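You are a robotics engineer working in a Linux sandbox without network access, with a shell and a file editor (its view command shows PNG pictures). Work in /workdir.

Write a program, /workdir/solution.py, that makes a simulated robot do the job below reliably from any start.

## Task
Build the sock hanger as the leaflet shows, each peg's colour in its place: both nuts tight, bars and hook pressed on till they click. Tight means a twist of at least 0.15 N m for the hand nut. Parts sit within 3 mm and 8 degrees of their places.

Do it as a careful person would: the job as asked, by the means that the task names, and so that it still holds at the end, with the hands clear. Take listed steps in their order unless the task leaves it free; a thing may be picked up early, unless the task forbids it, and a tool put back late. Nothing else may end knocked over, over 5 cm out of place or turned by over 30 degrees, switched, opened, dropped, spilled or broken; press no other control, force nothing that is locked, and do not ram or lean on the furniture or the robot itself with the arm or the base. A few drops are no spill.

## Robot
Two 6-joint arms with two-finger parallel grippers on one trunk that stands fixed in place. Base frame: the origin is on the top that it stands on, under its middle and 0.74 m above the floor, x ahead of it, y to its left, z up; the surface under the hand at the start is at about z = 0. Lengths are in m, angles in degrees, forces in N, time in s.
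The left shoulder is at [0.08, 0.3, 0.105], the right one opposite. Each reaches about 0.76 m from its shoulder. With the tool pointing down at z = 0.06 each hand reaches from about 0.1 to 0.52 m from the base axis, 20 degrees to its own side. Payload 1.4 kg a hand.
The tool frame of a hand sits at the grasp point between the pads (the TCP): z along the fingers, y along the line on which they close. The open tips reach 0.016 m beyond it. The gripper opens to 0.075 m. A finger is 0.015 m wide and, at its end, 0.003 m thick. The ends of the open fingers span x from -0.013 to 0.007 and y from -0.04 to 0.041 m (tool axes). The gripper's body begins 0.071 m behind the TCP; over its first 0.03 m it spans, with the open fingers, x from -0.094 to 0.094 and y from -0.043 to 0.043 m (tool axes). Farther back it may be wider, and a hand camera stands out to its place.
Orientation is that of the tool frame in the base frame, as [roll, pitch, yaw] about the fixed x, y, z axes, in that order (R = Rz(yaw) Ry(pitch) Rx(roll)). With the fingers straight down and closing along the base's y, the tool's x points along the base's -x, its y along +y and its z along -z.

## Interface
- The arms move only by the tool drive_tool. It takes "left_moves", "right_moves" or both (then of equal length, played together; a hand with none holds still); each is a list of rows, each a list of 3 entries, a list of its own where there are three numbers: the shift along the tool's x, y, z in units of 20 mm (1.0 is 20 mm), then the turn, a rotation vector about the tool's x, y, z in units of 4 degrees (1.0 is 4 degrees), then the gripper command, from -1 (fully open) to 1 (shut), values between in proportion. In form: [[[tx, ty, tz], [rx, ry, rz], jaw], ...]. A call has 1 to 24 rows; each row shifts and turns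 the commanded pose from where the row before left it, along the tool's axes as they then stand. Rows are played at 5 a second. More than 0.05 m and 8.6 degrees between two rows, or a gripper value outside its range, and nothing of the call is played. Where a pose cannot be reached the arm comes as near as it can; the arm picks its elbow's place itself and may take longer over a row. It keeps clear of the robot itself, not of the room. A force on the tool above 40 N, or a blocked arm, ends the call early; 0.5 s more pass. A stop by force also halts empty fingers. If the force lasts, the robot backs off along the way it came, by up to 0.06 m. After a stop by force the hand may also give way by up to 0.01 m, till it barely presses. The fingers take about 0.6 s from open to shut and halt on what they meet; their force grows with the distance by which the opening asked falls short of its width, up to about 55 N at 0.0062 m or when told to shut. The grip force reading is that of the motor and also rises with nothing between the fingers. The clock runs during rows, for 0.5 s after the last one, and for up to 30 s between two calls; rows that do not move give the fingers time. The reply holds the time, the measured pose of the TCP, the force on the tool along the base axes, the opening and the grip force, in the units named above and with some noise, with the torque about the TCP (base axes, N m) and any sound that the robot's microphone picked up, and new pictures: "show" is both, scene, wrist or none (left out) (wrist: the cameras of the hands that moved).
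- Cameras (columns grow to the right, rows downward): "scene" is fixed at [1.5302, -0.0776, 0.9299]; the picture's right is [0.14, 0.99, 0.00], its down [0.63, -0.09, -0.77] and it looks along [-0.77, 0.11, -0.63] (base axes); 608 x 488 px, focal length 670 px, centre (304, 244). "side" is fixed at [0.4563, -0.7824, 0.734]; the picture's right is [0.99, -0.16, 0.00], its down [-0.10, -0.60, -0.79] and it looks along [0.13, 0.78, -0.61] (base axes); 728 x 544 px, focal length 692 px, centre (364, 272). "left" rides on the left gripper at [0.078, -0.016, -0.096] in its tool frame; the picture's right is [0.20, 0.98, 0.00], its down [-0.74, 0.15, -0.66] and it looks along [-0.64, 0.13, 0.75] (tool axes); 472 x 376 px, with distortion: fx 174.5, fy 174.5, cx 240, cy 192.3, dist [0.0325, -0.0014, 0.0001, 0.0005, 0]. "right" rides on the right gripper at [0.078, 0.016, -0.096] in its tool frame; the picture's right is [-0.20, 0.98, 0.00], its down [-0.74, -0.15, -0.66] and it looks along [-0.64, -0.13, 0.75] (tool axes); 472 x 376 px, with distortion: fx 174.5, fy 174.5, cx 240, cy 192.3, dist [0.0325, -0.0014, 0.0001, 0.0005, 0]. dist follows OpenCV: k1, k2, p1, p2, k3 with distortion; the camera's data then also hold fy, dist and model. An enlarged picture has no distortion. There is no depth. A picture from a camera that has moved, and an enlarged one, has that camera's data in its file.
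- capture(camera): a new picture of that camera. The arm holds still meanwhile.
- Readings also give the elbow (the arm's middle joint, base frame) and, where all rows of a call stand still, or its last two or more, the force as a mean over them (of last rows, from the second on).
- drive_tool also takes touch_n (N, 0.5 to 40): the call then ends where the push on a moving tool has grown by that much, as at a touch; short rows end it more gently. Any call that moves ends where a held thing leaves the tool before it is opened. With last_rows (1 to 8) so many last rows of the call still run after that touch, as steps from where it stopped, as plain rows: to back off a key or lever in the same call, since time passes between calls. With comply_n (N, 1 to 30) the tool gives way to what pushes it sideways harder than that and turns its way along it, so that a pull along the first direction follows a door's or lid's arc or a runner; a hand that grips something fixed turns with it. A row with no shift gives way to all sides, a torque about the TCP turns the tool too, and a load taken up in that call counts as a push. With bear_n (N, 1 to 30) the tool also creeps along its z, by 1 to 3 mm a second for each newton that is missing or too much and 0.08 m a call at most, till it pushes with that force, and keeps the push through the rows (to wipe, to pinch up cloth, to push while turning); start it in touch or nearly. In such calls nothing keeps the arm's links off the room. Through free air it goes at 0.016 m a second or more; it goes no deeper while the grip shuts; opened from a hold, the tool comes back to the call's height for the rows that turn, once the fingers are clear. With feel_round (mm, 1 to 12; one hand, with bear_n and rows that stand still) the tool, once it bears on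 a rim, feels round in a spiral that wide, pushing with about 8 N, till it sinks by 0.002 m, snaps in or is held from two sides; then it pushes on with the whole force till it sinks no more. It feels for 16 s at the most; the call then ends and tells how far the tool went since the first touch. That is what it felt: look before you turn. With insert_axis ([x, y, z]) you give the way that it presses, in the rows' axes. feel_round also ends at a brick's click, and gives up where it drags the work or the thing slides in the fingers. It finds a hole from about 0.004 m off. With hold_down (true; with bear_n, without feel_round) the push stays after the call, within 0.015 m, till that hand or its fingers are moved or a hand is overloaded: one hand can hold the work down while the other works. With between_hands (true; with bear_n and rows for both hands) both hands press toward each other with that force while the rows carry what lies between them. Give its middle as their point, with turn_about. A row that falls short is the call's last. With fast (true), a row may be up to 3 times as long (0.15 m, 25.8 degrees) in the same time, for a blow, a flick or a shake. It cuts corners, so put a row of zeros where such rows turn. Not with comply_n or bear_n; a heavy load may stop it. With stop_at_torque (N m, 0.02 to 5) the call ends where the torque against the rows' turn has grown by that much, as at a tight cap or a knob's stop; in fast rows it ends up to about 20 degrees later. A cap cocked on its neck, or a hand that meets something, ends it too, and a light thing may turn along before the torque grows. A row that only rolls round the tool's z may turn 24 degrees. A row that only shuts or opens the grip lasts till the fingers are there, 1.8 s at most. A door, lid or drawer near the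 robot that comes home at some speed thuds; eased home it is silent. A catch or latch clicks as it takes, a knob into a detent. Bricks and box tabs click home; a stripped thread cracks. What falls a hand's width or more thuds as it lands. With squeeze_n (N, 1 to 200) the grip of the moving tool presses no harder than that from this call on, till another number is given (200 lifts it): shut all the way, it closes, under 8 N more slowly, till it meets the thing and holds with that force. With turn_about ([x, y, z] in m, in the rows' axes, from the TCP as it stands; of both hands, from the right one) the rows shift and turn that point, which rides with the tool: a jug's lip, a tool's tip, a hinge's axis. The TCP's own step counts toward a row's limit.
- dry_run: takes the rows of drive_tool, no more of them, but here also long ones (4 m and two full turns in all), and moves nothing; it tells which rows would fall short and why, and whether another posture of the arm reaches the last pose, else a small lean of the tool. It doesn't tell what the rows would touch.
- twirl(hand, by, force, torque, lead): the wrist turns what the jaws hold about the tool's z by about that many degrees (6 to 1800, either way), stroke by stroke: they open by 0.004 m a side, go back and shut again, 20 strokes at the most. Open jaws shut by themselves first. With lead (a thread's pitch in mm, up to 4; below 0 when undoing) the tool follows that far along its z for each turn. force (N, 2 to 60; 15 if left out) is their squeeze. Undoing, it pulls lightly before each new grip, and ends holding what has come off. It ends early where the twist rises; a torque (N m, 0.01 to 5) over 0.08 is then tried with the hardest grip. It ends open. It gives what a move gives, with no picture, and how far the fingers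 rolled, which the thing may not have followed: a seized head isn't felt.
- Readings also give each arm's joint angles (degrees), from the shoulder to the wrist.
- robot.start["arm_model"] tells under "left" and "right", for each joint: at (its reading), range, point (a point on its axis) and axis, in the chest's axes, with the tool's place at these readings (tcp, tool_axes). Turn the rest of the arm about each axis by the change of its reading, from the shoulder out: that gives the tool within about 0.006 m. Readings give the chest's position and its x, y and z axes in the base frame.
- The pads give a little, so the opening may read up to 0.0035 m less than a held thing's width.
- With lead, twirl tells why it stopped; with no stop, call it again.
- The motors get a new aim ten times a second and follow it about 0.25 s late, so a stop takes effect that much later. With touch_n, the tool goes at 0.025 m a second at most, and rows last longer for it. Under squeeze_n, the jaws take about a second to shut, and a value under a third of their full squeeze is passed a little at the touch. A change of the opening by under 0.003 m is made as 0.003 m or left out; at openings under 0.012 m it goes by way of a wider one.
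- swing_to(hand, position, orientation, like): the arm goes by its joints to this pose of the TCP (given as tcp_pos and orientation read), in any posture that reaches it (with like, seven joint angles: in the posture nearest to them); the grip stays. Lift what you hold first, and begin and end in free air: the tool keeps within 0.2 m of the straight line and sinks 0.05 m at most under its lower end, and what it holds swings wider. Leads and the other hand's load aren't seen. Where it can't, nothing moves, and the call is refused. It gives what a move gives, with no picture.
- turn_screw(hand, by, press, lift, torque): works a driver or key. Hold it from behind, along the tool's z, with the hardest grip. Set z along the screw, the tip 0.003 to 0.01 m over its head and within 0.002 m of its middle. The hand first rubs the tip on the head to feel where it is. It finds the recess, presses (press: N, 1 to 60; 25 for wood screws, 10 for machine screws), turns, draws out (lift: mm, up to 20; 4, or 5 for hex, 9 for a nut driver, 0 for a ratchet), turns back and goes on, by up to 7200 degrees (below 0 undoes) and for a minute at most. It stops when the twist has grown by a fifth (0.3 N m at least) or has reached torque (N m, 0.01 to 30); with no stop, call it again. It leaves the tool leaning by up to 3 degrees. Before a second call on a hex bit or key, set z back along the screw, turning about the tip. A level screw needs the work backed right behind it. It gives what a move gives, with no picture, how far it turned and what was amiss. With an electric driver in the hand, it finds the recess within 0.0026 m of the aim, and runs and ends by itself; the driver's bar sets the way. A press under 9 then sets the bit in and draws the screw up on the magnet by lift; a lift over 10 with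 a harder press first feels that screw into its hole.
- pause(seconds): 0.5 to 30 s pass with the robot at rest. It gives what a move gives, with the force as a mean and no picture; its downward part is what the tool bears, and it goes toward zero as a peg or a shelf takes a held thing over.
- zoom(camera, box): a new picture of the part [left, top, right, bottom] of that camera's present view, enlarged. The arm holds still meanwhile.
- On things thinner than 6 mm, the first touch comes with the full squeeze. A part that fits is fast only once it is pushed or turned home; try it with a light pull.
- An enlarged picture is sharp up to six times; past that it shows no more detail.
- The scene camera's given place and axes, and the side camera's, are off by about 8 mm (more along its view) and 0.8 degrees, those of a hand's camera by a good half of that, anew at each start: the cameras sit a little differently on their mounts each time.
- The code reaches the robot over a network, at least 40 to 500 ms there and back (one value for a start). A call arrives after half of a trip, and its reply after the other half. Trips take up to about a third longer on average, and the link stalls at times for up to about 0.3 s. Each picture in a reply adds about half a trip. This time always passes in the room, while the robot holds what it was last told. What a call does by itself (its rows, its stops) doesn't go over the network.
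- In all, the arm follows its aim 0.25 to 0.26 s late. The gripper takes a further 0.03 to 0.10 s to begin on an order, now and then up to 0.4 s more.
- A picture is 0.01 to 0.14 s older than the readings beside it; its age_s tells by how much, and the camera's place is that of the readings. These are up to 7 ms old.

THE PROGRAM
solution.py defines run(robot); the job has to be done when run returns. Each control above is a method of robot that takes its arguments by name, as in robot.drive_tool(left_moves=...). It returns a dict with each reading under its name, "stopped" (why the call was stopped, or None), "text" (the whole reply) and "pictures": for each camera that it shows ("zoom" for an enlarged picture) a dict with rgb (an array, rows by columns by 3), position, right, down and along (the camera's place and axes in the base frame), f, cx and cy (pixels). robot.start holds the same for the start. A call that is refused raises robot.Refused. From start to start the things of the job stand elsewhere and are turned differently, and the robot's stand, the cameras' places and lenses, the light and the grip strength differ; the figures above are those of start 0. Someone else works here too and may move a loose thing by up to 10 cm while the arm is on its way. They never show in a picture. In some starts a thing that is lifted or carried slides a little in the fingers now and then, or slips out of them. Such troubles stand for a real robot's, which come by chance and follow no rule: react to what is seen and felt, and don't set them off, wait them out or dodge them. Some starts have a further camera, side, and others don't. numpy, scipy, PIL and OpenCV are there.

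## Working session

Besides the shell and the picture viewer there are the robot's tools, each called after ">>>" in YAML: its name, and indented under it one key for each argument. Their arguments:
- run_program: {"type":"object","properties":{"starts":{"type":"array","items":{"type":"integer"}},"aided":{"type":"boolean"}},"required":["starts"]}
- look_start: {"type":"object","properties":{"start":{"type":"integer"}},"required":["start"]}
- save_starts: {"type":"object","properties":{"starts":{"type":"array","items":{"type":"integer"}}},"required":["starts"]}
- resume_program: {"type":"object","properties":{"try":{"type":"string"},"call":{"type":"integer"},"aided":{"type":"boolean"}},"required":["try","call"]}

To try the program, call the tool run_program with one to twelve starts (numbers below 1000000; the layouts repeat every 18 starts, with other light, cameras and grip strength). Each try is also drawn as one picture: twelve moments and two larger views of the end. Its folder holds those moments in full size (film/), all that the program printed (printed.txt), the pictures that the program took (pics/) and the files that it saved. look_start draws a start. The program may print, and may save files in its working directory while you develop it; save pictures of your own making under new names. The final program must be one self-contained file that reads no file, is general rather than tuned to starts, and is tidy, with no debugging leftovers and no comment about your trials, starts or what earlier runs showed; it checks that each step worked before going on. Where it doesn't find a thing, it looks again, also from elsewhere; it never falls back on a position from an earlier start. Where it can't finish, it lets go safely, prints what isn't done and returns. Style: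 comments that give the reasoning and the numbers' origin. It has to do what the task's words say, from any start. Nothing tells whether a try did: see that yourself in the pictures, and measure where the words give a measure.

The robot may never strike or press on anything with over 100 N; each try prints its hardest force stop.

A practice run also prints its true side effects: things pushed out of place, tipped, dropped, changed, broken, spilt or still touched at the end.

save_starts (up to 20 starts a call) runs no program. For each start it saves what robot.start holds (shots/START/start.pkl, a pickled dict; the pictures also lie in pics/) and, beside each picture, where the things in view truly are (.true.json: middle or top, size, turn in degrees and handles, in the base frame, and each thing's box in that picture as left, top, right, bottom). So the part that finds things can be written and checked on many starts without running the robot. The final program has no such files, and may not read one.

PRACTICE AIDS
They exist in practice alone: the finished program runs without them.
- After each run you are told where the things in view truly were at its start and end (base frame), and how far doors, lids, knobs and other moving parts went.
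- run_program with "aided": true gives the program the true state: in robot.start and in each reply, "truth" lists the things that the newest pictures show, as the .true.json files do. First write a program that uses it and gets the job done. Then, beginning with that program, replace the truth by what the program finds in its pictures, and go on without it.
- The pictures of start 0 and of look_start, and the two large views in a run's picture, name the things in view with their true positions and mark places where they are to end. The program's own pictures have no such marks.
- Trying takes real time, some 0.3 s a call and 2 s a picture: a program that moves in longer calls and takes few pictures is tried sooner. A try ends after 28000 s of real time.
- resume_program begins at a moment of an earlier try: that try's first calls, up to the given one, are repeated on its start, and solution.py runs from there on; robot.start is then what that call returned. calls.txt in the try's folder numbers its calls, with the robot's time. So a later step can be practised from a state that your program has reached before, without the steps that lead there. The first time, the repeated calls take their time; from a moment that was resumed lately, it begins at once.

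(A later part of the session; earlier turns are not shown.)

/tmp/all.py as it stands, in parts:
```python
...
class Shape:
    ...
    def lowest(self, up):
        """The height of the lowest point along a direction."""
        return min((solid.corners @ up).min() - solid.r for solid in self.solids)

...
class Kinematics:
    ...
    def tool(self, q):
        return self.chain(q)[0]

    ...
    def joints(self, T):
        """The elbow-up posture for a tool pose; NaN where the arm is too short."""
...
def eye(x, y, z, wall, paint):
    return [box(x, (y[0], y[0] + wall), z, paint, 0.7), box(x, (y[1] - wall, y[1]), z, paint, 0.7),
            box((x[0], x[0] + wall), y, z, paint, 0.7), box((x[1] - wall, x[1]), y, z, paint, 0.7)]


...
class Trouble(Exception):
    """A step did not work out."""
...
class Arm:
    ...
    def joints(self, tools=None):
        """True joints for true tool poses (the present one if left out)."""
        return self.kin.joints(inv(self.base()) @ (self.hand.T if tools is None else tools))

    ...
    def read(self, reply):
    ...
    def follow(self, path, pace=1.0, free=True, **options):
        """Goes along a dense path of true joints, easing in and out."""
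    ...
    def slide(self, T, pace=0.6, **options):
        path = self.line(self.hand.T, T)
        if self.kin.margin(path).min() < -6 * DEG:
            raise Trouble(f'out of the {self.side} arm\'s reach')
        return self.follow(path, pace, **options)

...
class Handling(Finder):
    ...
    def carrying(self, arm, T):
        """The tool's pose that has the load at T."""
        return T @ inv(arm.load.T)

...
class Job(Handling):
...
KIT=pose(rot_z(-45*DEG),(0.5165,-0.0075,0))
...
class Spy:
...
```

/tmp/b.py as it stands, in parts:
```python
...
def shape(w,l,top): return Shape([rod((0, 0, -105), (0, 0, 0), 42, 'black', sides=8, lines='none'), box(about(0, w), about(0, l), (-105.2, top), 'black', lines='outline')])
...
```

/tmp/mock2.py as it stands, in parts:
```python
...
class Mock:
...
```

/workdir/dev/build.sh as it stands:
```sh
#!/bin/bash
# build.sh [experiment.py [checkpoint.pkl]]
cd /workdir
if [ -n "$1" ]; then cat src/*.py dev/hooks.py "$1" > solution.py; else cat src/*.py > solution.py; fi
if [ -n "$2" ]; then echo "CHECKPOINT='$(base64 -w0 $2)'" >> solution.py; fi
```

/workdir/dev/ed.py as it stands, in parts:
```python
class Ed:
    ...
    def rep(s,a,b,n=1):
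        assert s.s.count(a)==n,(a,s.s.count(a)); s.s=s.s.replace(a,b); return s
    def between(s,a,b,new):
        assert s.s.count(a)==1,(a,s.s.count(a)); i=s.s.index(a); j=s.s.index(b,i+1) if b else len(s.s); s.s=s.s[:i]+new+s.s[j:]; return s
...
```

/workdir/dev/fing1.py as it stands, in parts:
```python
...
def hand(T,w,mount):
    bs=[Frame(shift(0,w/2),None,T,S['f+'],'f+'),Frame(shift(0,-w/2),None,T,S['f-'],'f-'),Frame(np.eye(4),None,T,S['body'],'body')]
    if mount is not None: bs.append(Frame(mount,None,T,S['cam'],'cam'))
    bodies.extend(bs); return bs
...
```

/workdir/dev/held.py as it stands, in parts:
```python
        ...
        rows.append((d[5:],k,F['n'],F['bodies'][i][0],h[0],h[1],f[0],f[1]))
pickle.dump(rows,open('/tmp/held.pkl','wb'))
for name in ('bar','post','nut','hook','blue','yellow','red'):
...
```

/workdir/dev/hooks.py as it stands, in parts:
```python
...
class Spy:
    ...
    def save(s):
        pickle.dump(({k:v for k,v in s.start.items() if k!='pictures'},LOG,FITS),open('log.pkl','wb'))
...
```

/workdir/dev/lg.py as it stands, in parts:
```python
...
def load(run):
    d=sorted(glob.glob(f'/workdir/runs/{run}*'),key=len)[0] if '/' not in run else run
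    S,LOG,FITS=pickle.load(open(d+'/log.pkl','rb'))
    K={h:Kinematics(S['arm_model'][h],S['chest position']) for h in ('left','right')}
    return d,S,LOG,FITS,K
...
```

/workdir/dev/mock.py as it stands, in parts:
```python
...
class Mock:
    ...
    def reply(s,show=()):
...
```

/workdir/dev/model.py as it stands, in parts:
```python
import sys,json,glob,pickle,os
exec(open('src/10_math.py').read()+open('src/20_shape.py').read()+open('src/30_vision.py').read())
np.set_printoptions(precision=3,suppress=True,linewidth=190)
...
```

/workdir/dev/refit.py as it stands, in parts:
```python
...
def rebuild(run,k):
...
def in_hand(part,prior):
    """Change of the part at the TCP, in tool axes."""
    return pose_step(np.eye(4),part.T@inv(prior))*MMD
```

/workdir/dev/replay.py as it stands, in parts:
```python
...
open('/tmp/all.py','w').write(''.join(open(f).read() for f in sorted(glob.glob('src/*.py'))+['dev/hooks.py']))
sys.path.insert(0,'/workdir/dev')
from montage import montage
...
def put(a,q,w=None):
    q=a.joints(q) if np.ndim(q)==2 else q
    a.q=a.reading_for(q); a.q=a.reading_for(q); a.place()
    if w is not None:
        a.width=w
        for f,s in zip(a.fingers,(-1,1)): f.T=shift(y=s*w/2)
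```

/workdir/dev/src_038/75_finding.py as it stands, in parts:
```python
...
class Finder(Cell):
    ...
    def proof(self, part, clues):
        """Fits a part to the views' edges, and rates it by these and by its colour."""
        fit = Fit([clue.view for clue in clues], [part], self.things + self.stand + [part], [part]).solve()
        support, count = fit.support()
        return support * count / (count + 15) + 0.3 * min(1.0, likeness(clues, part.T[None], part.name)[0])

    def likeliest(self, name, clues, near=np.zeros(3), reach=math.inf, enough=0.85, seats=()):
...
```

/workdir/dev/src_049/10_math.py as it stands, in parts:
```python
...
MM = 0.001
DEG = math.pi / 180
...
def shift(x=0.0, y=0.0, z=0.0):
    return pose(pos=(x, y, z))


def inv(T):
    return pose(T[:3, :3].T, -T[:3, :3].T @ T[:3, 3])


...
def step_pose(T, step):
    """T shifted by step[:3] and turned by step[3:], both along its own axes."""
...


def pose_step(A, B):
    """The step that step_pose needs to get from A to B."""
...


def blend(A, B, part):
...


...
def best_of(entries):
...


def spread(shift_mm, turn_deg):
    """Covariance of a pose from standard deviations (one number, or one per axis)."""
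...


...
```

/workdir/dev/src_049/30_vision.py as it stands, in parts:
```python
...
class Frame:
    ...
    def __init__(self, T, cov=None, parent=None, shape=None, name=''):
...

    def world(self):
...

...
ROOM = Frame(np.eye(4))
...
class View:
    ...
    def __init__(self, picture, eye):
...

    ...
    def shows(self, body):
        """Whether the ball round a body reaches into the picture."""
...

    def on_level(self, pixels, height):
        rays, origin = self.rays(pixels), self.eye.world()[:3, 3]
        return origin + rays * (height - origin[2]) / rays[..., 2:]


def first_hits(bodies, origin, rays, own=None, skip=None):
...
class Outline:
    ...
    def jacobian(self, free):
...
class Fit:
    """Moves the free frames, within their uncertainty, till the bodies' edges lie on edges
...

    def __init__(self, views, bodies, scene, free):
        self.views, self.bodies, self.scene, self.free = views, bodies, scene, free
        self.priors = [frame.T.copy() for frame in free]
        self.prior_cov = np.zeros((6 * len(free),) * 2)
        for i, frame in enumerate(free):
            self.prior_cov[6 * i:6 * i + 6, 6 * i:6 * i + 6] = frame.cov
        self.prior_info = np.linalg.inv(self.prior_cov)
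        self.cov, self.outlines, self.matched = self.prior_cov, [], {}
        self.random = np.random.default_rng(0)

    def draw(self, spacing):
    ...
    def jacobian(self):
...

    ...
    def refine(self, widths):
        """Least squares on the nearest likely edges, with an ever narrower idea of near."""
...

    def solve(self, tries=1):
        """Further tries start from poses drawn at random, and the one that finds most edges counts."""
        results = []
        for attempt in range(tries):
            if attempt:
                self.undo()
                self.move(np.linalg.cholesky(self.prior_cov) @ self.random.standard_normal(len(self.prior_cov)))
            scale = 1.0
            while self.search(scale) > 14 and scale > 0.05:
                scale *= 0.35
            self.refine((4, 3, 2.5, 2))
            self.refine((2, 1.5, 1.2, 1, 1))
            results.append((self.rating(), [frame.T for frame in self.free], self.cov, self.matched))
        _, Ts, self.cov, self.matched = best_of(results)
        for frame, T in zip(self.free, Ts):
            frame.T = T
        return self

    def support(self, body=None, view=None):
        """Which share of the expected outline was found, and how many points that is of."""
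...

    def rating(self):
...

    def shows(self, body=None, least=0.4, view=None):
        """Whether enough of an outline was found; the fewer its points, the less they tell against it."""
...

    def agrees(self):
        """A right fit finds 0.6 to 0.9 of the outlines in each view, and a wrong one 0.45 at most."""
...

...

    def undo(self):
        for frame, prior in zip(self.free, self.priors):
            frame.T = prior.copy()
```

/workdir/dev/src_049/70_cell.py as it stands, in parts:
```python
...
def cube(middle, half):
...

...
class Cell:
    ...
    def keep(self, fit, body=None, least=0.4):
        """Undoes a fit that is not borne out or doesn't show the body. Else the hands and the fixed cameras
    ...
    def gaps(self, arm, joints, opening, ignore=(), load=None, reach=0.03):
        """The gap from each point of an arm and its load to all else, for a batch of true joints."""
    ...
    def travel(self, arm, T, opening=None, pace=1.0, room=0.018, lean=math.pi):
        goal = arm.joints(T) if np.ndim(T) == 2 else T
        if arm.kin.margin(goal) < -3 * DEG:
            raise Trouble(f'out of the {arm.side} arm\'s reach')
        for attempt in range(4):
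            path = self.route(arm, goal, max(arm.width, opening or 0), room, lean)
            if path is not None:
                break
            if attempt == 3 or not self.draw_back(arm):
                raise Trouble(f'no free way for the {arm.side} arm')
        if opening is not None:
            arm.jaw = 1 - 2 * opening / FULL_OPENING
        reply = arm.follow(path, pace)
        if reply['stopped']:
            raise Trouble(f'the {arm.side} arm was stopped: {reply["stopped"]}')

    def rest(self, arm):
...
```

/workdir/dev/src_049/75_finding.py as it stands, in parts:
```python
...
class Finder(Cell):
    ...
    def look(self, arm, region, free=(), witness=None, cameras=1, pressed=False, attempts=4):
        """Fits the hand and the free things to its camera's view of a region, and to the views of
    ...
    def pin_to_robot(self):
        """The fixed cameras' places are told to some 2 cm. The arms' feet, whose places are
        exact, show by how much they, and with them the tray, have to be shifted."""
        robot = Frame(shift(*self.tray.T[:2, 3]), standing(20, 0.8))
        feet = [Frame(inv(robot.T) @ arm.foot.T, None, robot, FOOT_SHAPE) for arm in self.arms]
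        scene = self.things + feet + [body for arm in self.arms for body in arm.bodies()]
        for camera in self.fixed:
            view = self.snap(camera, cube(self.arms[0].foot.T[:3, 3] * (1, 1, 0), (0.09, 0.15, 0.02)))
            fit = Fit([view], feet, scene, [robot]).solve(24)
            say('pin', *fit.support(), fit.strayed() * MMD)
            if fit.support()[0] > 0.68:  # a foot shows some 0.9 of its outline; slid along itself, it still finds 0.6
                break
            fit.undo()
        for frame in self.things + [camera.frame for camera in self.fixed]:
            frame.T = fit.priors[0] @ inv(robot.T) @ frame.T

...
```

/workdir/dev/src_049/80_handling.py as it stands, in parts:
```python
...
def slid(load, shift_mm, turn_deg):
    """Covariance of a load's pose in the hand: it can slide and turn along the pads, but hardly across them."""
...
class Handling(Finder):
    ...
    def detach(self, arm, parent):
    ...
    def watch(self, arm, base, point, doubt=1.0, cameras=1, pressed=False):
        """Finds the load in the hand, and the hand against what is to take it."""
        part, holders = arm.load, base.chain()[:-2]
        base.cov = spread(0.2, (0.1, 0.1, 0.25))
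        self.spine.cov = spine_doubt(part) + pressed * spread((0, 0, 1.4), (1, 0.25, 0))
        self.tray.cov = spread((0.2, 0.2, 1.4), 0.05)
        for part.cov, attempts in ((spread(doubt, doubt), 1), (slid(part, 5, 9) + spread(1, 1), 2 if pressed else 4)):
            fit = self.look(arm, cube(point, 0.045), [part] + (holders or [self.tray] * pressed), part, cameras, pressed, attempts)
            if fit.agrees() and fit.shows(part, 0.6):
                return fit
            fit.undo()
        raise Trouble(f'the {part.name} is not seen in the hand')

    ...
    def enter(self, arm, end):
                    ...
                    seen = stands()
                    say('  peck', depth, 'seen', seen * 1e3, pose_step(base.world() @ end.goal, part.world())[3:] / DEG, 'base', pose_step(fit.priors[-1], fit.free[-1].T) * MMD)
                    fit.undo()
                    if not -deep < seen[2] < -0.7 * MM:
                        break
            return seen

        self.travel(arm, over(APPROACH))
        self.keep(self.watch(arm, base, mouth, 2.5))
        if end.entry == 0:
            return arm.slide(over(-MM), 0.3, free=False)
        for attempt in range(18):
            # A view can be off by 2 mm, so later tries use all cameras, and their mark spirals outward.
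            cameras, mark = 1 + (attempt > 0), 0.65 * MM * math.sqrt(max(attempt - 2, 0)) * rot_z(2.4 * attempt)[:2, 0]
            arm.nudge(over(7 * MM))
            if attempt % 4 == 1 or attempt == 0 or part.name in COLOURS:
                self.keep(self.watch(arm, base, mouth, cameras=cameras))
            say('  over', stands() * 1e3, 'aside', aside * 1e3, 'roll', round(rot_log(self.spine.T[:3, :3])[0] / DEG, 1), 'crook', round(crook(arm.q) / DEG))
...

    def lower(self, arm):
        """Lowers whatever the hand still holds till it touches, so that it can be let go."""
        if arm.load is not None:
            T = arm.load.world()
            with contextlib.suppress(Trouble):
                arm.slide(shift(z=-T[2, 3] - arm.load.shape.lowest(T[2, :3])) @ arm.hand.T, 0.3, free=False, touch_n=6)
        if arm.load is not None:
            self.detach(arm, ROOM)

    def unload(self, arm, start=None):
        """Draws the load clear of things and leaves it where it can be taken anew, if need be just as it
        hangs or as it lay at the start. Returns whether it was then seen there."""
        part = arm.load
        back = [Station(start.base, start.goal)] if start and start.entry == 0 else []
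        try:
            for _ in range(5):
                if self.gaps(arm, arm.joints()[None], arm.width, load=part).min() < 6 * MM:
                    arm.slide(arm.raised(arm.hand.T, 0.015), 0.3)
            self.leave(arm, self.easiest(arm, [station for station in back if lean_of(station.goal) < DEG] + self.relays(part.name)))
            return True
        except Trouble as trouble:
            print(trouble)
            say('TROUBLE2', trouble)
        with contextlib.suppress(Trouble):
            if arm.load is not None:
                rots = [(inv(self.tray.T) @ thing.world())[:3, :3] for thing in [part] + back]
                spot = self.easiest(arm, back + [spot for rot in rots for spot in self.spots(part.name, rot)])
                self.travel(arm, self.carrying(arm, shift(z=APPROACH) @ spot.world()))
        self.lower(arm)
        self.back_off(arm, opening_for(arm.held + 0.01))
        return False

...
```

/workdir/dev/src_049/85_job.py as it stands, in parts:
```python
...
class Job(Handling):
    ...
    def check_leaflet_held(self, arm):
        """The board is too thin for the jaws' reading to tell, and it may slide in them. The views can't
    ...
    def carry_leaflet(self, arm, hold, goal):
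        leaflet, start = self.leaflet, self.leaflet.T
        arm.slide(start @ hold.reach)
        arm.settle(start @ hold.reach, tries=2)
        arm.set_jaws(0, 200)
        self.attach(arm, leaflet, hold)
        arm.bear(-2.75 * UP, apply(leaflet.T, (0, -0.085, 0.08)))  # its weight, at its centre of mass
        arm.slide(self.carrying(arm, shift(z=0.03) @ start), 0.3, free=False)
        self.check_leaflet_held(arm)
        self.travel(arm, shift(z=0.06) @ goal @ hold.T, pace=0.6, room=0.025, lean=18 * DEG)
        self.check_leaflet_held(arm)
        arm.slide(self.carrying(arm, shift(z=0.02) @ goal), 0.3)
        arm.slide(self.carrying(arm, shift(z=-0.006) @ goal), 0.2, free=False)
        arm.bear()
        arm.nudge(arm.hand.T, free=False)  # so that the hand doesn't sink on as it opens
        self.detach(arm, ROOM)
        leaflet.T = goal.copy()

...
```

```bash
cd /workdir; grep -l "leant" runs/04[3-9]_*/trace.txt; python3 - <<'E'
import sys
sys.path.insert(0,'/workdir/dev'); from ed import Ed
e=Ed('src/30_vision.py')
e.rep("""            self.refine((4, 3, 2.5, 2))
            self.refine((2, 1.5, 1.2, 1, 1))
            results.append((self.rating(), [frame.T for frame in self.free], self.cov, self.matched))
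        _, Ts, self.cov, self.matched = best_of(results)
        for frame, T in zip(self.free, Ts):
            frame.T = T
        return self
""","""            self.polish()
            results.append((self.rating(), [frame.T for frame in self.free], self.cov, self.matched))
        _, Ts, self.cov, self.matched = best_of(results)
        self.put(Ts)
        return self

    def insist(self, body, covs):
        \"\"\"A load may show so few edges in the first view that a wrong pose, farther along another view's line of
        sight, rates as well as the right one. So it is fitted with each of these uncertainties, and each time
        sought anew in the first view alone, within what the others allow. Returns the best of these fits.\"\"\"
        view, results = self.views[0], []
        for body.cov in covs:
            self.undo()
            fit = Fit(self.views, self.bodies, self.scene, self.free, self.random).solve()
            alone = Fit([view], [body], self.scene, self.free, self.random)
            others = [o.jacobian(self.free) for o in fit.outlines if (o.view, o.body) != (view, body)]
            alone.prior_info = fit.prior_info + 0.1 * sum(J.T @ J for J in others)
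            alone.prior_cov = np.linalg.inv(alone.prior_info)
            alone.solve(3)
            fit.polish()
            results.append((0.5 * alone.rating() + fit.support(body)[0] + fit.rating(), fit, [frame.T for frame in self.free]))
        _, fit, Ts = best_of(results)
        self.put(Ts)
        return fit
""")
e.rep("""    def solve(self, tries=1):""","""    def polish(self):
        self.refine((4, 3, 2.5, 2))
        self.refine((2, 1.5, 1.2, 1, 1))

    def solve(self, tries=1):""")
e.rep("""    def undo(self):
        for frame, prior in zip(self.free, self.priors):
            frame.T = prior.copy()
""","""    def put(self, Ts):
        for frame, T in zip(self.free, Ts):
            frame.T = T.copy()

    def undo(self):
        self.put(self.priors)
""")
e.rep("def __init__(self, views, bodies, scene, free):","def __init__(self, views, bodies, scene, free, random=None):")
e.rep("        self.random = np.random.default_rng(0)\n","        self.random = random or np.random.default_rng(0)\n")
e.rep("""
    def on_level(self, pixels, height):
        rays, origin = self.rays(pixels), self.eye.world()[:3, 3]
        return origin + rays * (height - origin[2]) / rays[..., 2:]
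""","")
e.save()

e=Ed('src/80_handling.py')
e.rep("""        for part.cov, attempts in ((spread(doubt, doubt), 1), (slid(part, 5, 9) + spread(1, 1), 2 if pressed else 4)):
            fit = self.look(arm, cube(point, 0.045), [part] + (holders or [self.tray] * pressed), part, cameras, pressed, attempts)
            if fit.agrees()""","""        firm, loose = spread(doubt, doubt), slid(part, 5, 9) + spread(1, 1)
        for part.cov, attempts in ((firm, 1), (loose, 2 if pressed else 4)):
            fit = self.look(arm, cube(point, 0.045), [part] + (holders or [self.tray] * pressed), part, cameras, pressed, attempts)
            if not pressed and not fit.shows(part, 0.75, fit.views[0]):
                fit = fit.insist(part, [firm] + 4 * [loose])
            if fit.agrees()""")
e.rep("""        self.keep(self.watch(arm, base, mouth, 2.5))
""","""        self.keep(self.watch(arm, base, mouth, 2.5, cameras=1 + (part.name == 'bar')))  # the hand's camera sees a bar end on
""")
e.between("    def lower(self, arm):","    def unload(self",'''    def lower(self, arm):
        """Lowers whatever the hand still holds till it touches, so that it can be let go. The joints' friction
        can pass for a touch, so a stop counts only where something is known to be near."""
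        with contextlib.suppress(Trouble):
            for _ in range(8 if arm.load else 0):
                T = arm.load.world()
                arm.slide(shift(z=-T[2, 3] - arm.load.shape.lowest(T[2, :3])) @ arm.hand.T, 0.3, free=False, touch_n=6)
                if self.gaps(arm, arm.joints()[None], arm.width, load=arm.load).min() < 6 * MM:
                    break
        if arm.load is not None:
            self.detach(arm, ROOM)

''')
e.save()

e=Ed('src/70_cell.py')
e.rep("""        reply = arm.follow(path, pace)
        if reply['stopped']:
            raise Trouble(f'the {arm.side} arm was stopped: {reply["stopped"]}')
""","""        for _ in range(3):
            stopped = arm.follow(path, pace)['stopped']
            if not stopped:
                return
            # A laden arm can trail so far that it counts as blocked. If it meets no force, it goes on more slowly.
            if 'blocked' not in stopped or np.linalg.norm(arm.force) > 8:
                break
            path, pace = np.r_[[arm.joints()], path[np.abs(path - arm.joints()).max(1).argmin():]], 0.6 * pace
        raise Trouble(f'the {arm.side} arm was stopped: {stopped}')
""")
e.save()

e=Ed('src/85_job.py')
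e.rep("""        self.travel(arm, shift(z=0.06) @ goal @ hold.T, pace=0.6, room=0.025, lean=18 * DEG)
""","""        gently = dict(pace=0.45, room=0.025, lean=18 * DEG)
        try:
            self.travel(arm, shift(z=0.06) @ goal @ hold.T, **gently)
        except Trouble:
            if arm.load is not None:  # it is not to be set down on the way, where there may be no table under it
                self.travel(arm, shift(z=0.03) @ start @ hold.T, **gently)
            raise
""")
e.save()

e=Ed('src/75_finding.py')
e.rep("""            if fit.support()[0] > 0.68:  # a foot shows some 0.9 of its outline; slid along itself, it still finds 0.6
                break""","""            support, count = fit.support()
            if support > 0.68 and count >= 20:  # a foot shows some 0.9 of its outline; slid along itself, it still finds 0.6
                break""")
e.save()
E
cat dev/ed.py; cat src/10_math.py; grep -n "blend\|on_level" src/*.py dev/hooks.py dev/mock.py dev/replay.py
```

```text
runs/043_start17/trace.txt
class Ed:
    def __init__(s,p): s.p='/workdir/'+p; s.s=open(s.p).read()
    def rep(s,a,b,n=1):
        assert s.s.count(a)==n,(a,s.s.count(a)); s.s=s.s.replace(a,b); return s
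    def between(s,a,b,new):
        assert s.s.count(a)==1,(a,s.s.count(a)); i=s.s.index(a); j=s.s.index(b,i+1) if b else len(s.s); s.s=s.s[:i]+new+s.s[j:]; return s
    def save(s): open(s.p,'w').write(s.s)
import contextlib
import itertools
import math

import cv2
import numpy as np
from scipy.linalg import block_diag
from scipy.spatial.transform import Rotation

MM = 0.001
DEG = math.pi / 180
UP = np.array([0.0, 0.0, 1.0])


# ---------------------------------------------------------------- poses

def pose(rot=None, pos=None):
    out = np.eye(4)
    if rot is not None:
        out[:3, :3] = rot
    if pos is not None:
        out[:3, 3] = pos
    return out


def shift(x=0.0, y=0.0, z=0.0):
    return pose(pos=(x, y, z))


def inv(T):
    return pose(T[:3, :3].T, -T[:3, :3].T @ T[:3, 3])


def apply(T, points):
    return np.asarray(points, float) @ T[:3, :3].T + T[:3, 3]


def rot_exp(vector):
    return cv2.Rodrigues(np.asarray(vector, float))[0]


def rot_log(rot):
    return Rotation.from_matrix(rot).as_rotvec()


def rot_x(angle):
    return rot_exp((angle, 0, 0))


def rot_y(angle):
    return rot_exp((0, angle, 0))


def rot_z(angle):
    return rot_exp((0, 0, angle))


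def step_pose(T, step):
    """T shifted by step[:3] and turned by step[3:], both along its own axes."""
    return T @ pose(rot_exp(step[3:]), step[:3])


def pose_step(A, B):
    """The step that step_pose needs to get from A to B."""
    D = inv(A) @ B
    return np.r_[D[:3, 3], rot_log(D[:3, :3])]


def blend(A, B, part):
    return step_pose(A, part * pose_step(A, B))


def yaw_of(T):
    return math.atan2(T[1, 0], T[0, 0])


def lean_of(T):
    return math.acos(np.clip(T[2, 2], -1, 1))


def wrap(angle, period=2 * math.pi):
    return (angle + period / 2) % period - period / 2


def unit(vectors):
    return vectors / np.maximum(np.linalg.norm(vectors, axis=-1, keepdims=True), 1e-12)


def best_of(entries):
    return max(entries, key=lambda entry: entry[0])


def spread(shift_mm, turn_deg):
    """Covariance of a pose from standard deviations (one number, or one per axis)."""
    return np.diag(np.r_[np.broadcast_to(shift_mm, 3) * MM, np.broadcast_to(turn_deg, 3) * DEG] ** 2)


def standing(shift_mm, turn_deg):
    """Covariance of the pose of a thing that stands on a level surface."""
    return spread((shift_mm, shift_mm, 0.01), (0.01, 0.01, turn_deg))


src/10_math.py:69:def blend(A, B, part):
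```

```bash
cd /workdir; export OMP_NUM_THREADS=1 OPENBLAS_NUM_THREADS=1; python3 - <<'E'
import sys
sys.path.insert(0,'/workdir/dev'); from ed import Ed
e=Ed('src/10_math.py')
e.rep('''def blend(A, B, part):
    return step_pose(A, part * pose_step(A, B))


''','')
e.save()
E
cat dev/replay.py | head -30
cat > /tmp/r5.py <<'E'
exec(open('/workdir/dev/refit.py').read())
Fit.solve=_solve
rows=pickle.load(open('/tmp/held.pkl','rb'))
import sys
for r in rows:
    if r[3]=='bar' or r[4]>=0.75-1/math.sqrt(r[5]+1): continue
    try: views,bodies,scene,free,part=rebuild(r[0],r[1])
    except Exception as ex: print(r[:4],'ERR',repr(ex)[:60]); continue
    if len(bodies)<15: continue
    p0=part.T.copy(); part.cov=firm=spread(1.5,1.5); loose=slid(part,5,9)+spread(1,1)
    fit=Fit(views,bodies,scene,free).solve(); a=in_hand(part,p0); Ta=part.world(); s0=fit.support(part,views[0])[0],fit.support(part)[0]
    fit=fit.insist(part,[firm]+4*[loose]); d=pose_step(Ta,part.world())*MMD
    print(r[0],r[1],r[3],'%.2f %.2f -> %.2f %.2f'%(*s0,fit.support(part,views[0])[0],fit.support(part)[0]),'chg',d.round(1),flush=True)
E
timeout 560 python3 /tmp/r5.py 2>&1 | tail -70
```

```text
"""Replays a logged run offline: calls get the logged replies, whatever their arguments."""
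import sys,os,glob,json,pickle
os.chdir('/workdir')
exec(compile(''.join(open(f).read() for f in sorted(glob.glob('src/*.py'))+['dev/hooks.py']),'/tmp/all.py','exec'))
open('/tmp/all.py','w').write(''.join(open(f).read() for f in sorted(glob.glob('src/*.py'))+['dev/hooks.py']))
sys.path.insert(0,'/workdir/dev')
from montage import montage
class End(BaseException): pass
NOSIDE=['046']
def rgb(f): return cv2.imread(f)[:,:,::-1].copy()
class Replay:
    class Refused(Exception): pass
    def __init__(s,d,upto=10**9):
        s.d=d=d if '/' in d else 'runs/'+d; S,s.log,s.fits=pickle.load(open(d+'/log.pkl','rb')); s.i=0; s.upto=upto
        S['pictures']={os.path.basename(f)[4:-4]:dict(json.load(open(f[:-4]+'.json')),rgb=rgb(f)) for f in glob.glob(d+'/pics/000_*.png')}
        if os.path.basename(d)[:3] in NOSIDE: S['pictures'].pop('side',None)
        s.start=S
        fs=sorted(glob.glob(d+'/pics/*_zoom.png'),key=lambda f:int(os.path.basename(f).split('_')[0])); ns=[e[0] for e in s.log if e[1]=='zoom']
        s.files=dict(zip(ns,fs[len(fs)-len(ns):]))
    def seek(s,n): s.i=[e[0] for e in s.log].index(n+1)
    def __getattr__(s,name):
        if name.startswith('__'): raise AttributeError(name)
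        def g(**kw):
            if s.i>=len(s.log) or s.log[s.i][0]>s.upto: raise End('end of log')
            n,nm,k,r,note=s.log[s.i]
            if nm!=name or k.get('camera')!=kw.get('camera'): raise End(f'diverged at {n}: logged {nm} {k.get("camera")}, asked {name} {kw.get("camera")}')
            s.i+=1; r=dict(r)
            if nm=='zoom': r['pictures']={'zoom':dict(r['pictures']['zoom'],rgb=rgb(s.files[n]))}
            return r
        return g
045_start0 134 nut 0.69 0.76 -> 0.74 0.79 chg [-0.4 -0.5 -0.1 -0.4  0.1  0.1]
045_start0 262 blue 0.54 0.73 -> 0.65 0.78 chg [ 0.  -0.1  0.1  0.   0.  -0. ]
045_start0 263 blue 0.55 0.75 -> 0.57 0.75 chg [-0.  0.  0. -0. -0.  0.]
045_start0 281 blue 0.55 0.77 -> 0.59 0.78 chg [ 0. -0.  0. -0. -0. -0.]
045_start1 194 nut 0.62 0.67 -> 0.69 0.75 chg [-0.1 -0.2 -0.2 -2.1  0.3  0.2]
045_start1 279 red 0.66 0.72 -> 0.62 0.71 chg [ 0.  0.  0. -0.  0.  0.]
045_start1 280 red 0.59 0.73 -> 0.80 0.82 chg [-0.1  0.1 -0.2  2.9 -1.1 -0.8]
045_start12 246 yellow 0.42 0.69 -> 0.72 0.83 chg [ 1.3  1.2  1.3 -0.   0.1 -0.1]
045_start12 305 hook 0.60 0.86 -> 0.53 0.84 chg [-0.1 -0.1 -0.1  0.  -0.   0. ]
045_start12 306 hook 0.55 0.82 -> 0.56 0.81 chg [-0.5 -0.5 -0.6  0.1 -0.1  0. ]
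045_start15 248 nut 0.62 0.78 -> 0.55 0.79 chg [-0.4 -0.1  0.1 -0.3  1.6  0. ]
045_start15 279 blue 0.56 0.77 -> 0.56 0.77 chg [-0.  -0.   0.  -0.   0.   0.1]
045_start15 280 blue 0.46 0.71 -> 0.50 0.72 chg [ 0.   0.   0.   0.  -0.   0.1]
045_start15 381 hook 0.57 0.80 -> 0.59 0.83 chg [ 0.5  0.3  0.6 -0.   0.1  0. ]
045_start16 191 nut 0.59 0.67 -> 0.61 0.68 chg [ 0.3  0.5 -0.3  0.6 -0.4  0.2]
045_start16 265 nut 0.70 0.74 -> 0.70 0.77 chg [ 0.1  0.   0.1 -0.1 -0.2 -0.1]
045_start16 266 nut 0.47 0.65 -> 0.50 0.67 chg [ 0.1 -0.1  0.1  0.  -0.1  0.1]
045_start16 316 yellow 0.57 0.68 -> 0.72 0.77 chg [-0.8 -0.5 -1.1  0.5 -1.1  0.6]
045_start16 338 red 0.62 0.73 -> 0.58 0.72 chg [-1.  -0.2  0.6  0.2 -1.5 -0.3]
045_start3 283 red 0.65 0.84 -> 0.75 0.85 chg [ 0.2  0.2  0.2  0.1 -0.2  0.2]
045_start4 213 nut 0.50 0.55 -> 0.51 0.55 chg [-0.  -0.1  0.  -0.1  0.1  0.2]
045_start4 303 yellow 0.59 0.78 -> 0.59 0.78 chg [-0.  0. -0. -0.  0.  0.]
045_start4 304 yellow 0.49 0.78 -> 0.51 0.81 chg [-0.2  0.1  0.2 -0.2 -2.5 -0.2]
045_start7 196 nut 0.61 0.84 -> 0.66 0.84 chg [-0.1  0.4 -0.1  0.9  0.7  0.1]
045_start7 350 yellow 0.57 0.77 -> 0.60 0.78 chg [ 0.  0. -0. -0.  0. -0.]
045_start7 397 hook 0.58 0.82 -> 0.72 0.88 chg [ 0.6  0.4  0.5 -0.2  0.3 -0.1]
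045_start8 460 hook 0.53 0.82 -> 0.54 0.82 chg [ 0.  0.  0. -0.  0.  0.]
045_start8 462 hook 0.55 0.79 -> 0.58 0.81 chg [-0.1 -0.  -0.  -0.   0.  -0. ]
045_start8 463 hook 0.58 0.79 -> 0.59 0.80 chg [-0. -0. -0. -0.  0. -0.]
046_start27 364 blue 0.51 0.72 -> 0.70 0.82 chg [ 1.1  0.4  1.  -0.1  0.1  0.2]
046_start27 365 blue 0.51 0.74 -> 0.50 0.74 chg [ 0.  -0.   0.   0.   0.   0.1]
046_start27 383 blue 0.55 0.79 -> 0.67 0.80 chg [-0.8 -0.   0.6  0.2 -1.7 -1.5]
046_start27 388 yellow 0.44 0.71 -> 0.46 0.72 chg [-0.   0.   0.  -0.   0.1 -0.2]
046_start27 389 yellow 0.55 0.77 -> 0.58 0.78 chg [ 0.2  0.   0.1 -0.   0.1 -0.1]
049_start28 189 nut 0.77 0.82 -> 0.82 0.82 chg [ 0.  -0.  -0.  -0.1 -0.2 -0. ]
049_start28 243 yellow 0.63 0.76 -> 0.59 0.79 chg [-0.3  0.4  0.1 -0.4 -0.3 -0.2]
049_start28 244 yellow 0.57 0.78 -> 0.66 0.78 chg [ 0.5 -0.9 -0.1  0.7  0.4  0.3]
049_start28 269 red 0.61 0.77 -> 0.64 0.78 chg [ 0.  -0.  -0.   0.   0.  -0.2]
049_start28 271 red 0.63 0.79 -> 0.63 0.79 chg [-0.   0.   0.   0.1  0.   0. ]
049_start29 409 blue 0.55 0.70 -> 0.55 0.70 chg [ 0. -0.  0. -0.  0.  0.]
049_start29 430 blue 0.66 0.74 -> 0.69 0.76 chg [ 0.1 -0.2 -0.   0.2  0.1  0.1]
049_start29 435 yellow 0.55 0.71 -> 0.53 0.70 chg [ 0. -0.  0.  0.  0.  0.]
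049_start29 436 yellow 0.54 0.66 -> 0.55 0.67 chg [ 0.   0.   0.  -0.  -0.1 -0.2]
049_start29 495 hook 0.61 0.74 -> 0.60 0.72 chg [-0.   0.1 -0.   0.   0.  -0. ]
049_start482345 134 nut 0.54 0.72 -> 0.54 0.72 chg [-0.1  0.4  0.4  0.1 -0.   0. ]
049_start500 250 nut 0.51 0.63 -> 0.56 0.64 chg [-0.  0.  0.  0.  0. -0.]
049_start500 251 nut 0.35 0.57 -> 0.50 0.70 chg [ 1.5  0.5 -0.6  1.3 -4.7 -0.1]
049_start500 304 yellow 0.69 0.82 -> 0.66 0.80 chg [ 0.  0.  0.  0. -0.  0.]
049_start500 305 yellow 0.59 0.76 -> 0.67 0.81 chg [ 0.1  0.   0.   0.   0.1 -0.1]
049_start500 317 red 0.62 0.78 -> 0.76 0.82 chg [ 0.4  0.7  1.1  0.2 -0.2 -0. ]
049_start57 195 nut 0.60 0.71 -> 0.81 0.89 chg [ 0.9  0.2  0.4  1.7 -1.6 -0.3]
049_start57 215 nut 0.29 0.50 -> 0.57 0.66 chg [-0.7 -0.1  0.4 -0.1  0.7 -0. ]
049_start57 227 blue 0.57 0.76 -> 0.66 0.81 chg [ 0.2  0.1  0.2 -0.   0.1 -0. ]
049_start617 265 yellow 0.54 0.67 -> 0.72 0.79 chg [-1.7 -1.2 -2.5  1.2 -1.8 -0.9]
049_start715678 134 nut 0.56 0.62 -> 0.56 0.65 chg [-0.2  0.1  0.1  0.6 -0.  -0.1]
049_start715678 239 blue 0.67 0.81 -> 0.66 0.80 chg [-0.  0.  0. -0. -0.  0.]
049_start715678 245 yellow 0.61 0.73 -> 0.63 0.74 chg [ 0. -0.  0. -0.  0. -0.]
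049_start715678 258 yellow 0.68 0.73 -> 0.67 0.73 chg [ 0.1  0.   0.   0.  -0.1  0.1]
049_start999999 193 nut 0.76 0.74 -> 0.82 0.77 chg [ 0.   0.   0.   0.1  0.  -0.2]
049_start999999 211 nut 0.62 0.78 -> 0.50 0.71 chg [-0.2  0.1 -0.2 -0.1  0.2  0.2]
049_start999999 215 nut 0.35 0.65 -> 0.42 0.66 chg [-0.  -0.  -0.  -0.  -0.1  0. ]
049_start999999 253 blue 0.50 0.73 -> 0.54 0.76 chg [ 0.1 -0.1 -0.2  0.  -0.   0. ]
049_start999999 259 yellow 0.67 0.83 -> 0.73 0.85 chg [ 0.1 -0.1  0.1  0.   0.   0. ]
049_start999999 260 yellow 0.56 0.80 -> 0.65 0.84 chg [ 0.8 -1.1  0.8  0.3  0.2 -0. ]
049_start999999 272 yellow 0.45 0.74 -> 0.49 0.76 chg [ 0. -0. -0.  0.  0. -0.]
049_start999999 273 yellow 0.46 0.78 -> 0.49 0.79 chg [ 0.  -0.  -0.1 -0.  -0.   0. ]
049_start999999 319 hook 0.57 0.77 -> 0.58 0.78 chg [ 0.1 -0.   0.   0.   0.   0.1]
049_start999999 320 hook 0.62 0.76 -> 0.60 0.76 chg [ 0. -0.  0.  0.  0.  0.]
049_start999999 321 hook 0.54 0.72 -> 0.54 0.73 chg [-0. -0.  0.  0.  0.  0.]
049_start999999 322 hook 0.54 0.75 -> 0.54 0.75 chg [ 0. -0.  0. -0. -0. -0.]
```

```bash
cd /workdir; export OMP_NUM_THREADS=1 OPENBLAS_NUM_THREADS=1; cat > /tmp/r6.py <<'E'
exec(open('/workdir/dev/refit.py').read())
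Fit.solve=_solve
for run,k in (('049_start19',164),('049_start29',345),('045_start0',164),('045_start7',164),('044_start13',217),('046_start18',306),('049_start482345',158)):
    views,bodies,scene,free,part=rebuild(run,k)
    p0=part.T.copy(); part.cov=firm=spread(2.5,2.5); loose=slid(part,5,9)+spread(1,1)
    fit=Fit(views,bodies,scene,free).solve(); a=in_hand(part,p0); s0=fit.support(part,views[0])[0],fit.support(part)[0]; trig=not fit.shows(part,0.75,views[0])
    fit=fit.insist(part,[firm]+4*[loose])
    print(run,k,trig,'%.2f %.2f -> %.2f %.2f'%(*s0,fit.support(part,views[0])[0],fit.support(part)[0]),a.round(1),in_hand(part,p0).round(1),fit.agrees(),flush=True)
E
python3 /tmp/r6.py; cat dev/mock.py; cat dev/e25.py
```

```text
049_start19 164 True 0.35 0.83 -> 0.31 0.85 [-3.6  2.6 -0.8  1.   4.7  2.8] [-10.9   0.4   0.5   0.7   6.2   2.2] True
049_start29 345 True 0.23 0.68 -> 0.76 0.83 [-6.3 -0.3 -3.8  0.6  3.1 -2.6] [-8.9  0.5 -0.4  0.9  7.2 -1.9] True
045_start0 164 False 0.70 0.70 -> 0.70 0.71 [-9.4  0.1 -2.  -0.5  8.3  1.7] [-9.4  0.2 -2.  -0.5  8.3  1.7] True
045_start7 164 True 0.38 0.80 -> 0.59 0.81 [-1.3  1.4  0.9 -1.   1.7 -0.7] [-1.6  1.5  1.4 -0.9  1.7 -0.7] True
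044_start13 217 False 0.73 0.89 -> 0.90 0.92 [-4.8 -0.  -3.   0.   4.7  1.3] [-5.   0.5 -2.7  0.3  4.7  1.3] True
046_start18 306 True 0.44 0.78 -> 0.80 0.85 [ 2.9 11.1  4.9  3.6  1.9  3.8] [-9.8  0.2 -3.1  0.   8.2  1.2] True
049_start482345 158 True 0.28 0.82 -> 0.89 0.95 [-7.3 -0.  -1.   0.1  6.2  1.9] [-9.4  0.3  2.3  0.3  6.2  1.9] True
"""Kinematic stand-in for the robot: catches Python errors and joint limits before a real run."""
import pickle,sys,os,numpy as np,time
src=open('solution.py').read(); G={}; exec(compile(src,'solution.py','exec'),G); globals().update({k:v for k,v in G.items() if not k.startswith('__')})
class Mock:
    class Refused(Exception): pass
    def __init__(s,n=1):
        s.start=pickle.load(open(f'shots/{n}/start.pkl','rb')); s.t=0; s.n=0; s.pics=0; s.w={'left':.075,'right':.075}
        s.T={h:pose(Rotation.from_euler('xyz',s.start[h+'_orientation'],degrees=True).as_matrix(),s.start[h+'_tcp_pos']) for h in ('left','right')}
        s.K={h:Kinematics(s.start['arm_model'][h],s.start['chest position']) for h in s.T}
        s.mount={h:inv(s.T[h])@camera_pose(s.start['pictures'][h]) for h in s.T}
        s.q={h:s.K[h].joints(s.T[h]) for h in s.T}
    def adopt(s,c):
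        for a in c.arms: s.q[a.side]=a.q.copy(); s.T[a.side]=a.kin.tool(a.q if a.aim is None else a.aim); s.w[a.side]=a.width
    def track(s,h):
        c=s.K[h].joints(s.T[h]); assert np.all(np.isfinite(c)); s.q[h]=np.clip(s.q[h],c-Arm.LAG[1],c-Arm.LAG[0])
    def reply(s,show=()):
        r={k:v for k,v in s.start.items() if k not in('pictures','arm_model')}; r['time']=s.t; s.n+=1; r['pictures']={}; R={}; r['text']=''; r.update({'heard':'snap'} if any(a.outer[0][2]>9 for a in getattr(Spy.me.cell,'arms',[])) else {})
        for h in s.T:
            R[h]=T=s.K[h].tool(s.q[h]); r[h+'_grip_width']=s.w[h]
            r[h+'_tcp_pos']=T[:3,3].tolist(); r[h+'_orientation']=Rotation.from_matrix(T[:3,:3]).as_euler('xyz',degrees=True).tolist(); r[h+'_joint angles']=s.K[h].to_reading(s.q[h])
        for c in show:
            p=dict(s.start['pictures'][c]); s.pics+=1; p['rgb']=p['rgb']*0+100
            if c in s.T:
                E=R[c]@s.mount[c]; p.update(position=E[:3,3],right=E[:3,0],down=E[:3,1],along=E[:3,2])
            r['pictures'][c]=p
        return r
    def drive_tool(s,left_moves=None,right_moves=None,show=None,**kw):
        for h,rows in (('left',left_moves),('right',right_moves)):
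            if rows is None: continue
            assert 1<=len(rows)<=24
            k=3 if kw.get('fast') else 1
            for t,w,j in rows:
                assert np.linalg.norm(t)*.02<=.05*k and np.linalg.norm(w)*4<=8.6*k and -1<=j<=1,(t,w,j)
                s.T[h]=step_pose(s.T[h],np.r_[np.array(t)*.02,np.array(w)*4*DEG]); assert s.K[h].margin(s.K[h].joints(s.T[h]))>-.2; s.track(h); s.w[h]=(1-j)/2*.075
            n=len(rows); c=Spy.me.cell
            if c is not None:
                a=c.arms[h=='right']; P=apply(a.hand.T,np.c_[np.full(200,.003),np.linspace(-.02,.02,200),np.full(200,.007)])
                for t in c.things:
                    if t.name not in('tray','spine'):
                        i=np.nonzero(t.shape.gap(apply(inv(t.world()),P))<.006)[0]
                        if len(i): s.w[h]=max(s.w[h],getattr(c,'expect',0) -(.0017 if t.name!='leaflet' else 0))
        s.t+=.2*n+.7; return s.reply([h for h,m in (('left',left_moves),('right',right_moves)) if m] if show=='wrist' else ())
    def swing_to(s,hand,position,orientation,like=None):
        s.T[hand]=pose(Rotation.from_euler('xyz',orientation,degrees=True).as_matrix(),position); s.t+=1; s.track(hand); return s.reply()
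    def pause(s,seconds): s.t+=seconds; return s.reply()
    def capture(s,camera): return s.reply([camera])
    def zoom(s,camera,box):
        r=s.reply([camera]); s.t+=.2; return {'stopped':None,'text':'','pictures':{'zoom':r['pictures'][camera]}}
_g=Handling.grip
def _grip(self,arm,part,hold,*a,**k):
    self.expect=hold.width; return _g(self,arm,part,hold,*a,**k)
Handling.grip=_grip
_t=Handling.turn
def _turn(self,arm,tools,sq,pace,**k):
    self.expect=.022; t,s=_t(self,arm,tools,sq,pace,**k); return t,bool(k)
Handling.turn=_turn
_ml=Job.move_leaflet
def _mv(self,*a): self.expect=.003; return _ml(self,*a)
Job.move_leaflet=_mv
# blank pictures: fits change nothing and claim success
_real=Fit.search
Fit.search=lambda self,scale:(_real(self,scale) if self.views[0].rgb.std()>1 else 0)
_sup=Fit.support
Fit.support=lambda self,body=None,view=None:(_sup(self,body,view) if self.views[0].rgb.std()>1 else (1.,200))
m=Mock(int(sys.argv[1]) if len(sys.argv)>1 else 1); os.chdir('/tmp'); t0=time.time(); run(m); print('mock ok: calls',m.n,'pictures',m.pics,'time',round(m.t),'cpu',round(time.time()-t0,1))
def main(rb):
    c=known_survey(rb); c.colours=COLOURS
    left,right=c.arms
    left.slide(shift(z=0.04) @ left.hand.T); right.slide(shift(0, -0.01, 0.03) @ right.hand.T); c.rest(right)
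    stages(c,'parked')
run=guarded(main,0)
```

```bash
cd /workdir; export OMP_NUM_THREADS=1 OPENBLAS_NUM_THREADS=1; python3 - <<'E'
s=open('dev/mock.py').read()
inj='''
_dt=Mock.drive_tool; STOPS=['the arm was blocked',None,None,None,'the force on the tool was too high']; TOUCH=[2]
def _dt2(s,left_moves=None,**kw):
    c=Spy.me.cell; L=c is not None and c.arms[0].load is not None and c.arms[0].load.name=='leaflet'
    why=STOPS.pop(0) if L and left_moves and len(left_moves)>=12 and STOPS and 'touch_n' not in kw else None
    if 'touch_n' in kw and TOUCH[0]: TOUCH[0]-=1; why='the force changed'; left_moves=left_moves[:1]*2
    r=_dt(s,left_moves=left_moves[:len(left_moves)//2] if why else left_moves,**kw)
    if why: r['stopped']='stopped: '+why; s.T['left']=s.K['left'].tool(s.q['left']); print('inject',why,c.leaflet.world()[:3,3])
    return r
Mock.drive_tool=_dt2
Job.refind_leaflet=lambda self:(print('leaflet now',pose_step(KIT,self.leaflet.world())*MMD),True)[1]
m=Mock('''
open('/tmp/mock2.py','w').write(s.replace('\nm=Mock(',inj))
E
dev/build.sh dev/e25.py; python3 /tmp/mock2.py 2 2>&1 | tail -25 | cut -c1-200
```

```text
[54 87s] noroute [-11.81 -45.08 167.81 -33.5  -64.65  98.08] {}
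[54 87s] noroute [ 47.32 -21.75  88.79  66.06   2.71  45.69] {'foot22': 28.1}
[54 87s] route cpu 14.1
[59 98s] TROUBLE no free way for the left arm
[59 98s] Traceback (most recent call last):
  File "solution.py", line 2851, in run
    try: fn(rb)
         ~~^^^^
  File "solution.py", line 2939, in main
    stages(c,'parked')
    ~~~~~~^^^^^^^^^^^^
  File "solution.py", line 2933, in stages
    if n not in skip: t=time.process_time(); f(); checkpoint(c,n); say('cpu',round(time.process_time()-t))
                                             ~^^
  File "solution.py", line 2635, in park_leaflet
    self.move_leaflet(self.parking())
    ~~~~~~~~~~~~~~~~~^^^^^^^^^^^^^^^^
  File "/tmp/mock2.py", line 58, in _mv
    def _mv(self,*a): self.expect=.003; return _ml(self,*a)
                                               ~~~^^^^^^^^^
  File "solution.py", line 2618, in move_leaflet
    raise Trouble('the leaflet could not be moved')
Trouble: the leaflet could not be moved

mock ok: calls 59 pictures 15 time 98 cpu 70.1
```

```bash
cd /workdir; grep -v "\] fit " /tmp/trace.txt | cut -c1-210 | head -40
```

```text
[0 0s] leaflet 0.9 [ -79.64 -175.83    0.     -0.     -0.      7.29]
[5 8s] plan leaflet 2.1 38 [('left', [-80.0, -176.0, 0.0], (74, 17), 44), ('left', [-735.0, 197.0, 0.0], (74, 66), 97)]
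[10 14s] leaflet [ -79.64 -175.83    0.     -0.     -0.      7.29]
[15 20s] leaflet [ -71.19 -176.32   43.55   -0.73   -2.16    7.64]
[15 20s] route cpu 3.1
[16 23s] STOPPED drive_tool stopped: the arm was blocked
[21 44s] STOPPED drive_tool stopped: the force on the tool was too high
[21 44s] noroute [ 74.29 -52.01 105.55  48.81  53.46  63.38] {}
[21 44s] noroute [-81.59  30.87  57.33  28.18 -50.6   10.45] {'tray0': 24.5}
[21 44s] route cpu 24.6
[23 46s] STOPPED drive_tool stopped: the force changed
[25 48s] STOPPED drive_tool stopped: the force changed
[28 54s] TROUBLE out of the left arm's reach
[28 54s] plan leaflet 1.6 54 [('left', [-750.0, 273.0, 218.0], (90, 83), 129), ('left', [-735.0, 197.0, 0.0], (59, 77), 87)]
[28 54s] route cpu 4.7
[32 59s] leaflet [-749.99  272.63  217.56   49.03   12.71   47.34]
[37 65s] leaflet [-753.39  273.23  269.81   51.34   12.91   47.3 ]
[37 65s] noroute [ -6.16 -72.06 142.41  17.51 -44.24  78.85] {}
[37 65s] noroute [ 68.35 -32.9  100.51  59.69  30.67  57.09] {'foot22': 28.4}
[37 65s] route cpu 12.0
[45 78s] TROUBLE no free way for the left arm
[45 78s] plan leaflet 54.3 2 [('left', [-743.0, 287.0, 200.0], (90, 98), 154), ('left', [-735.0, 197.0, 0.0], (47, 89), 75)]
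[49 81s] leaflet [-742.53  286.78  199.79   57.96   27.87   39.29]
[54 87s] leaflet [-740.79  286.96  247.79   58.85   30.58   37.81]
[54 87s] noroute [-11.81 -45.08 167.81 -33.5  -64.65  98.08] {}
[54 87s] noroute [ 47.32 -21.75  88.79  66.06   2.71  45.69] {'foot22': 28.1}
[54 87s] route cpu 14.1
[59 98s] TROUBLE no free way for the left arm
[59 98s] Traceback (most recent call last):
  File "solution.py", line 2851, in run
    try: fn(rb)
         ~~^^^^
  File "solution.py", line 2939, in main
    stages(c,'parked')
    ~~~~~~^^^^^^^^^^^^
  File "solution.py", line 2933, in stages
    if n not in skip: t=time.process_time(); f(); checkpoint(c,n); say('cpu',round(time.process_time()-t))
                                             ~^^
  File "solution.py", line 2635, in park_leaflet
    self.move_leaflet(self.parking())
```

```bash
cd /workdir; export OMP_NUM_THREADS=1 OPENBLAS_NUM_THREADS=1; python3 - <<'E'
import sys
sys.path.insert(0,'/workdir/dev'); from ed import Ed
e=Ed('src/85_job.py')
e.between("        gently = dict(","        self.check_leaflet_held(arm)\n        arm.slide(self.carrying(arm, shift(z=0.02)","""        self.travel(arm, shift(z=0.06) @ goal @ hold.T, pace=0.45, room=0.025, lean=18 * DEG)
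""")
e.save()
e=Ed('src/70_cell.py')
e.between("        for _ in range(3):\n            stopped","    def rest(self","""        ahead = path
        for _ in range(3):
            stopped = arm.follow(ahead, pace)['stopped']
            if not stopped:
                return
            # A laden arm can trail so far that it counts as blocked. If it meets no force, it goes on more slowly.
            at, pace = np.abs(path - arm.joints()).max(1).argmin(), 0.6 * pace
            if 'blocked' not in stopped or np.linalg.norm(arm.force) > 8:
                break
            ahead = np.r_[[arm.joints()], path[at:]]
        if arm.load is not None:  # it goes back the way it came, as there may be nothing under it here
            arm.follow(np.r_[[arm.joints()], path[at::-1]], pace)
        raise Trouble(f'the {arm.side} arm was stopped: {stopped}')

""")
e.save()
E
dev/build.sh dev/e25.py; python3 /tmp/mock2.py 2 2>&1 | tail -3 | cut -c1-200;  grep -v "\] fit " /tmp/trace.txt | cut -c1-210 | head -22
```

```text
Trouble: the leaflet could not be moved

mock ok: calls 102 pictures 30 time 177 cpu 494.0
[0 0s] leaflet 0.9 [ -79.64 -175.83    0.     -0.     -0.      7.29]
[5 8s] plan leaflet 2.1 38 [('left', [-80.0, -176.0, 0.0], (74, 17), 44), ('left', [-735.0, 197.0, 0.0], (74, 66), 97)]
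[10 14s] leaflet [ -79.64 -175.83    0.     -0.     -0.      7.29]
[15 20s] leaflet [ -71.19 -176.32   43.55   -0.73   -2.16    7.64]
[15 20s] route cpu 2.6
[16 23s] STOPPED drive_tool stopped: the arm was blocked
[21 44s] STOPPED drive_tool stopped: the force on the tool was too high
[31 86s] STOPPED drive_tool stopped: the force changed
[33 88s] STOPPED drive_tool stopped: the force changed
[40 99s] TROUBLE the left arm was stopped: stopped: the force on the tool was too high
[40 99s] plan leaflet 1.9 64 [('left', [7.0, -214.0, 78.0], (88, 17), 47), ('left', [-735.0, 197.0, 0.0], (71, 67), 95)]
[44 100s] leaflet [   7.29 -214.35   78.23  -12.62  -20.4     8.99]
[50 107s] leaflet [  22.35 -225.4   129.88  -15.55  -23.84    9.05]
[50 107s] noroute [-81.5   21.48  59.92   7.8  -53.71  11.44] {'foot23': 27.1}
[50 107s] noroute [ 86.82 -36.26 108.75  55.95  58.54  66.01] {'foot22': 27.9}
[50 107s] route cpu 22.6
[51 109s] noroute [-88.18  11.04  71.71   1.89 -60.19  11.64] {'trunk21': 1.2}
[51 109s] noroute [ 86.82 -36.26 108.75  55.95  58.54  66.01] {'foot22': 27.9}
[51 109s] route cpu 24.9
[54 115s] TROUBLE no free way for the left arm
[54 115s] plan leaflet 6.2 380 [('left', [-11.0, -262.0, 106.0], (95, 17), 59), ('left', [-735.0, 197.0, 0.0], (71, 67), 98)]
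[58 116s] leaflet [ -10.83 -262.06  106.    -21.86  -29.59    9.3 ]
```

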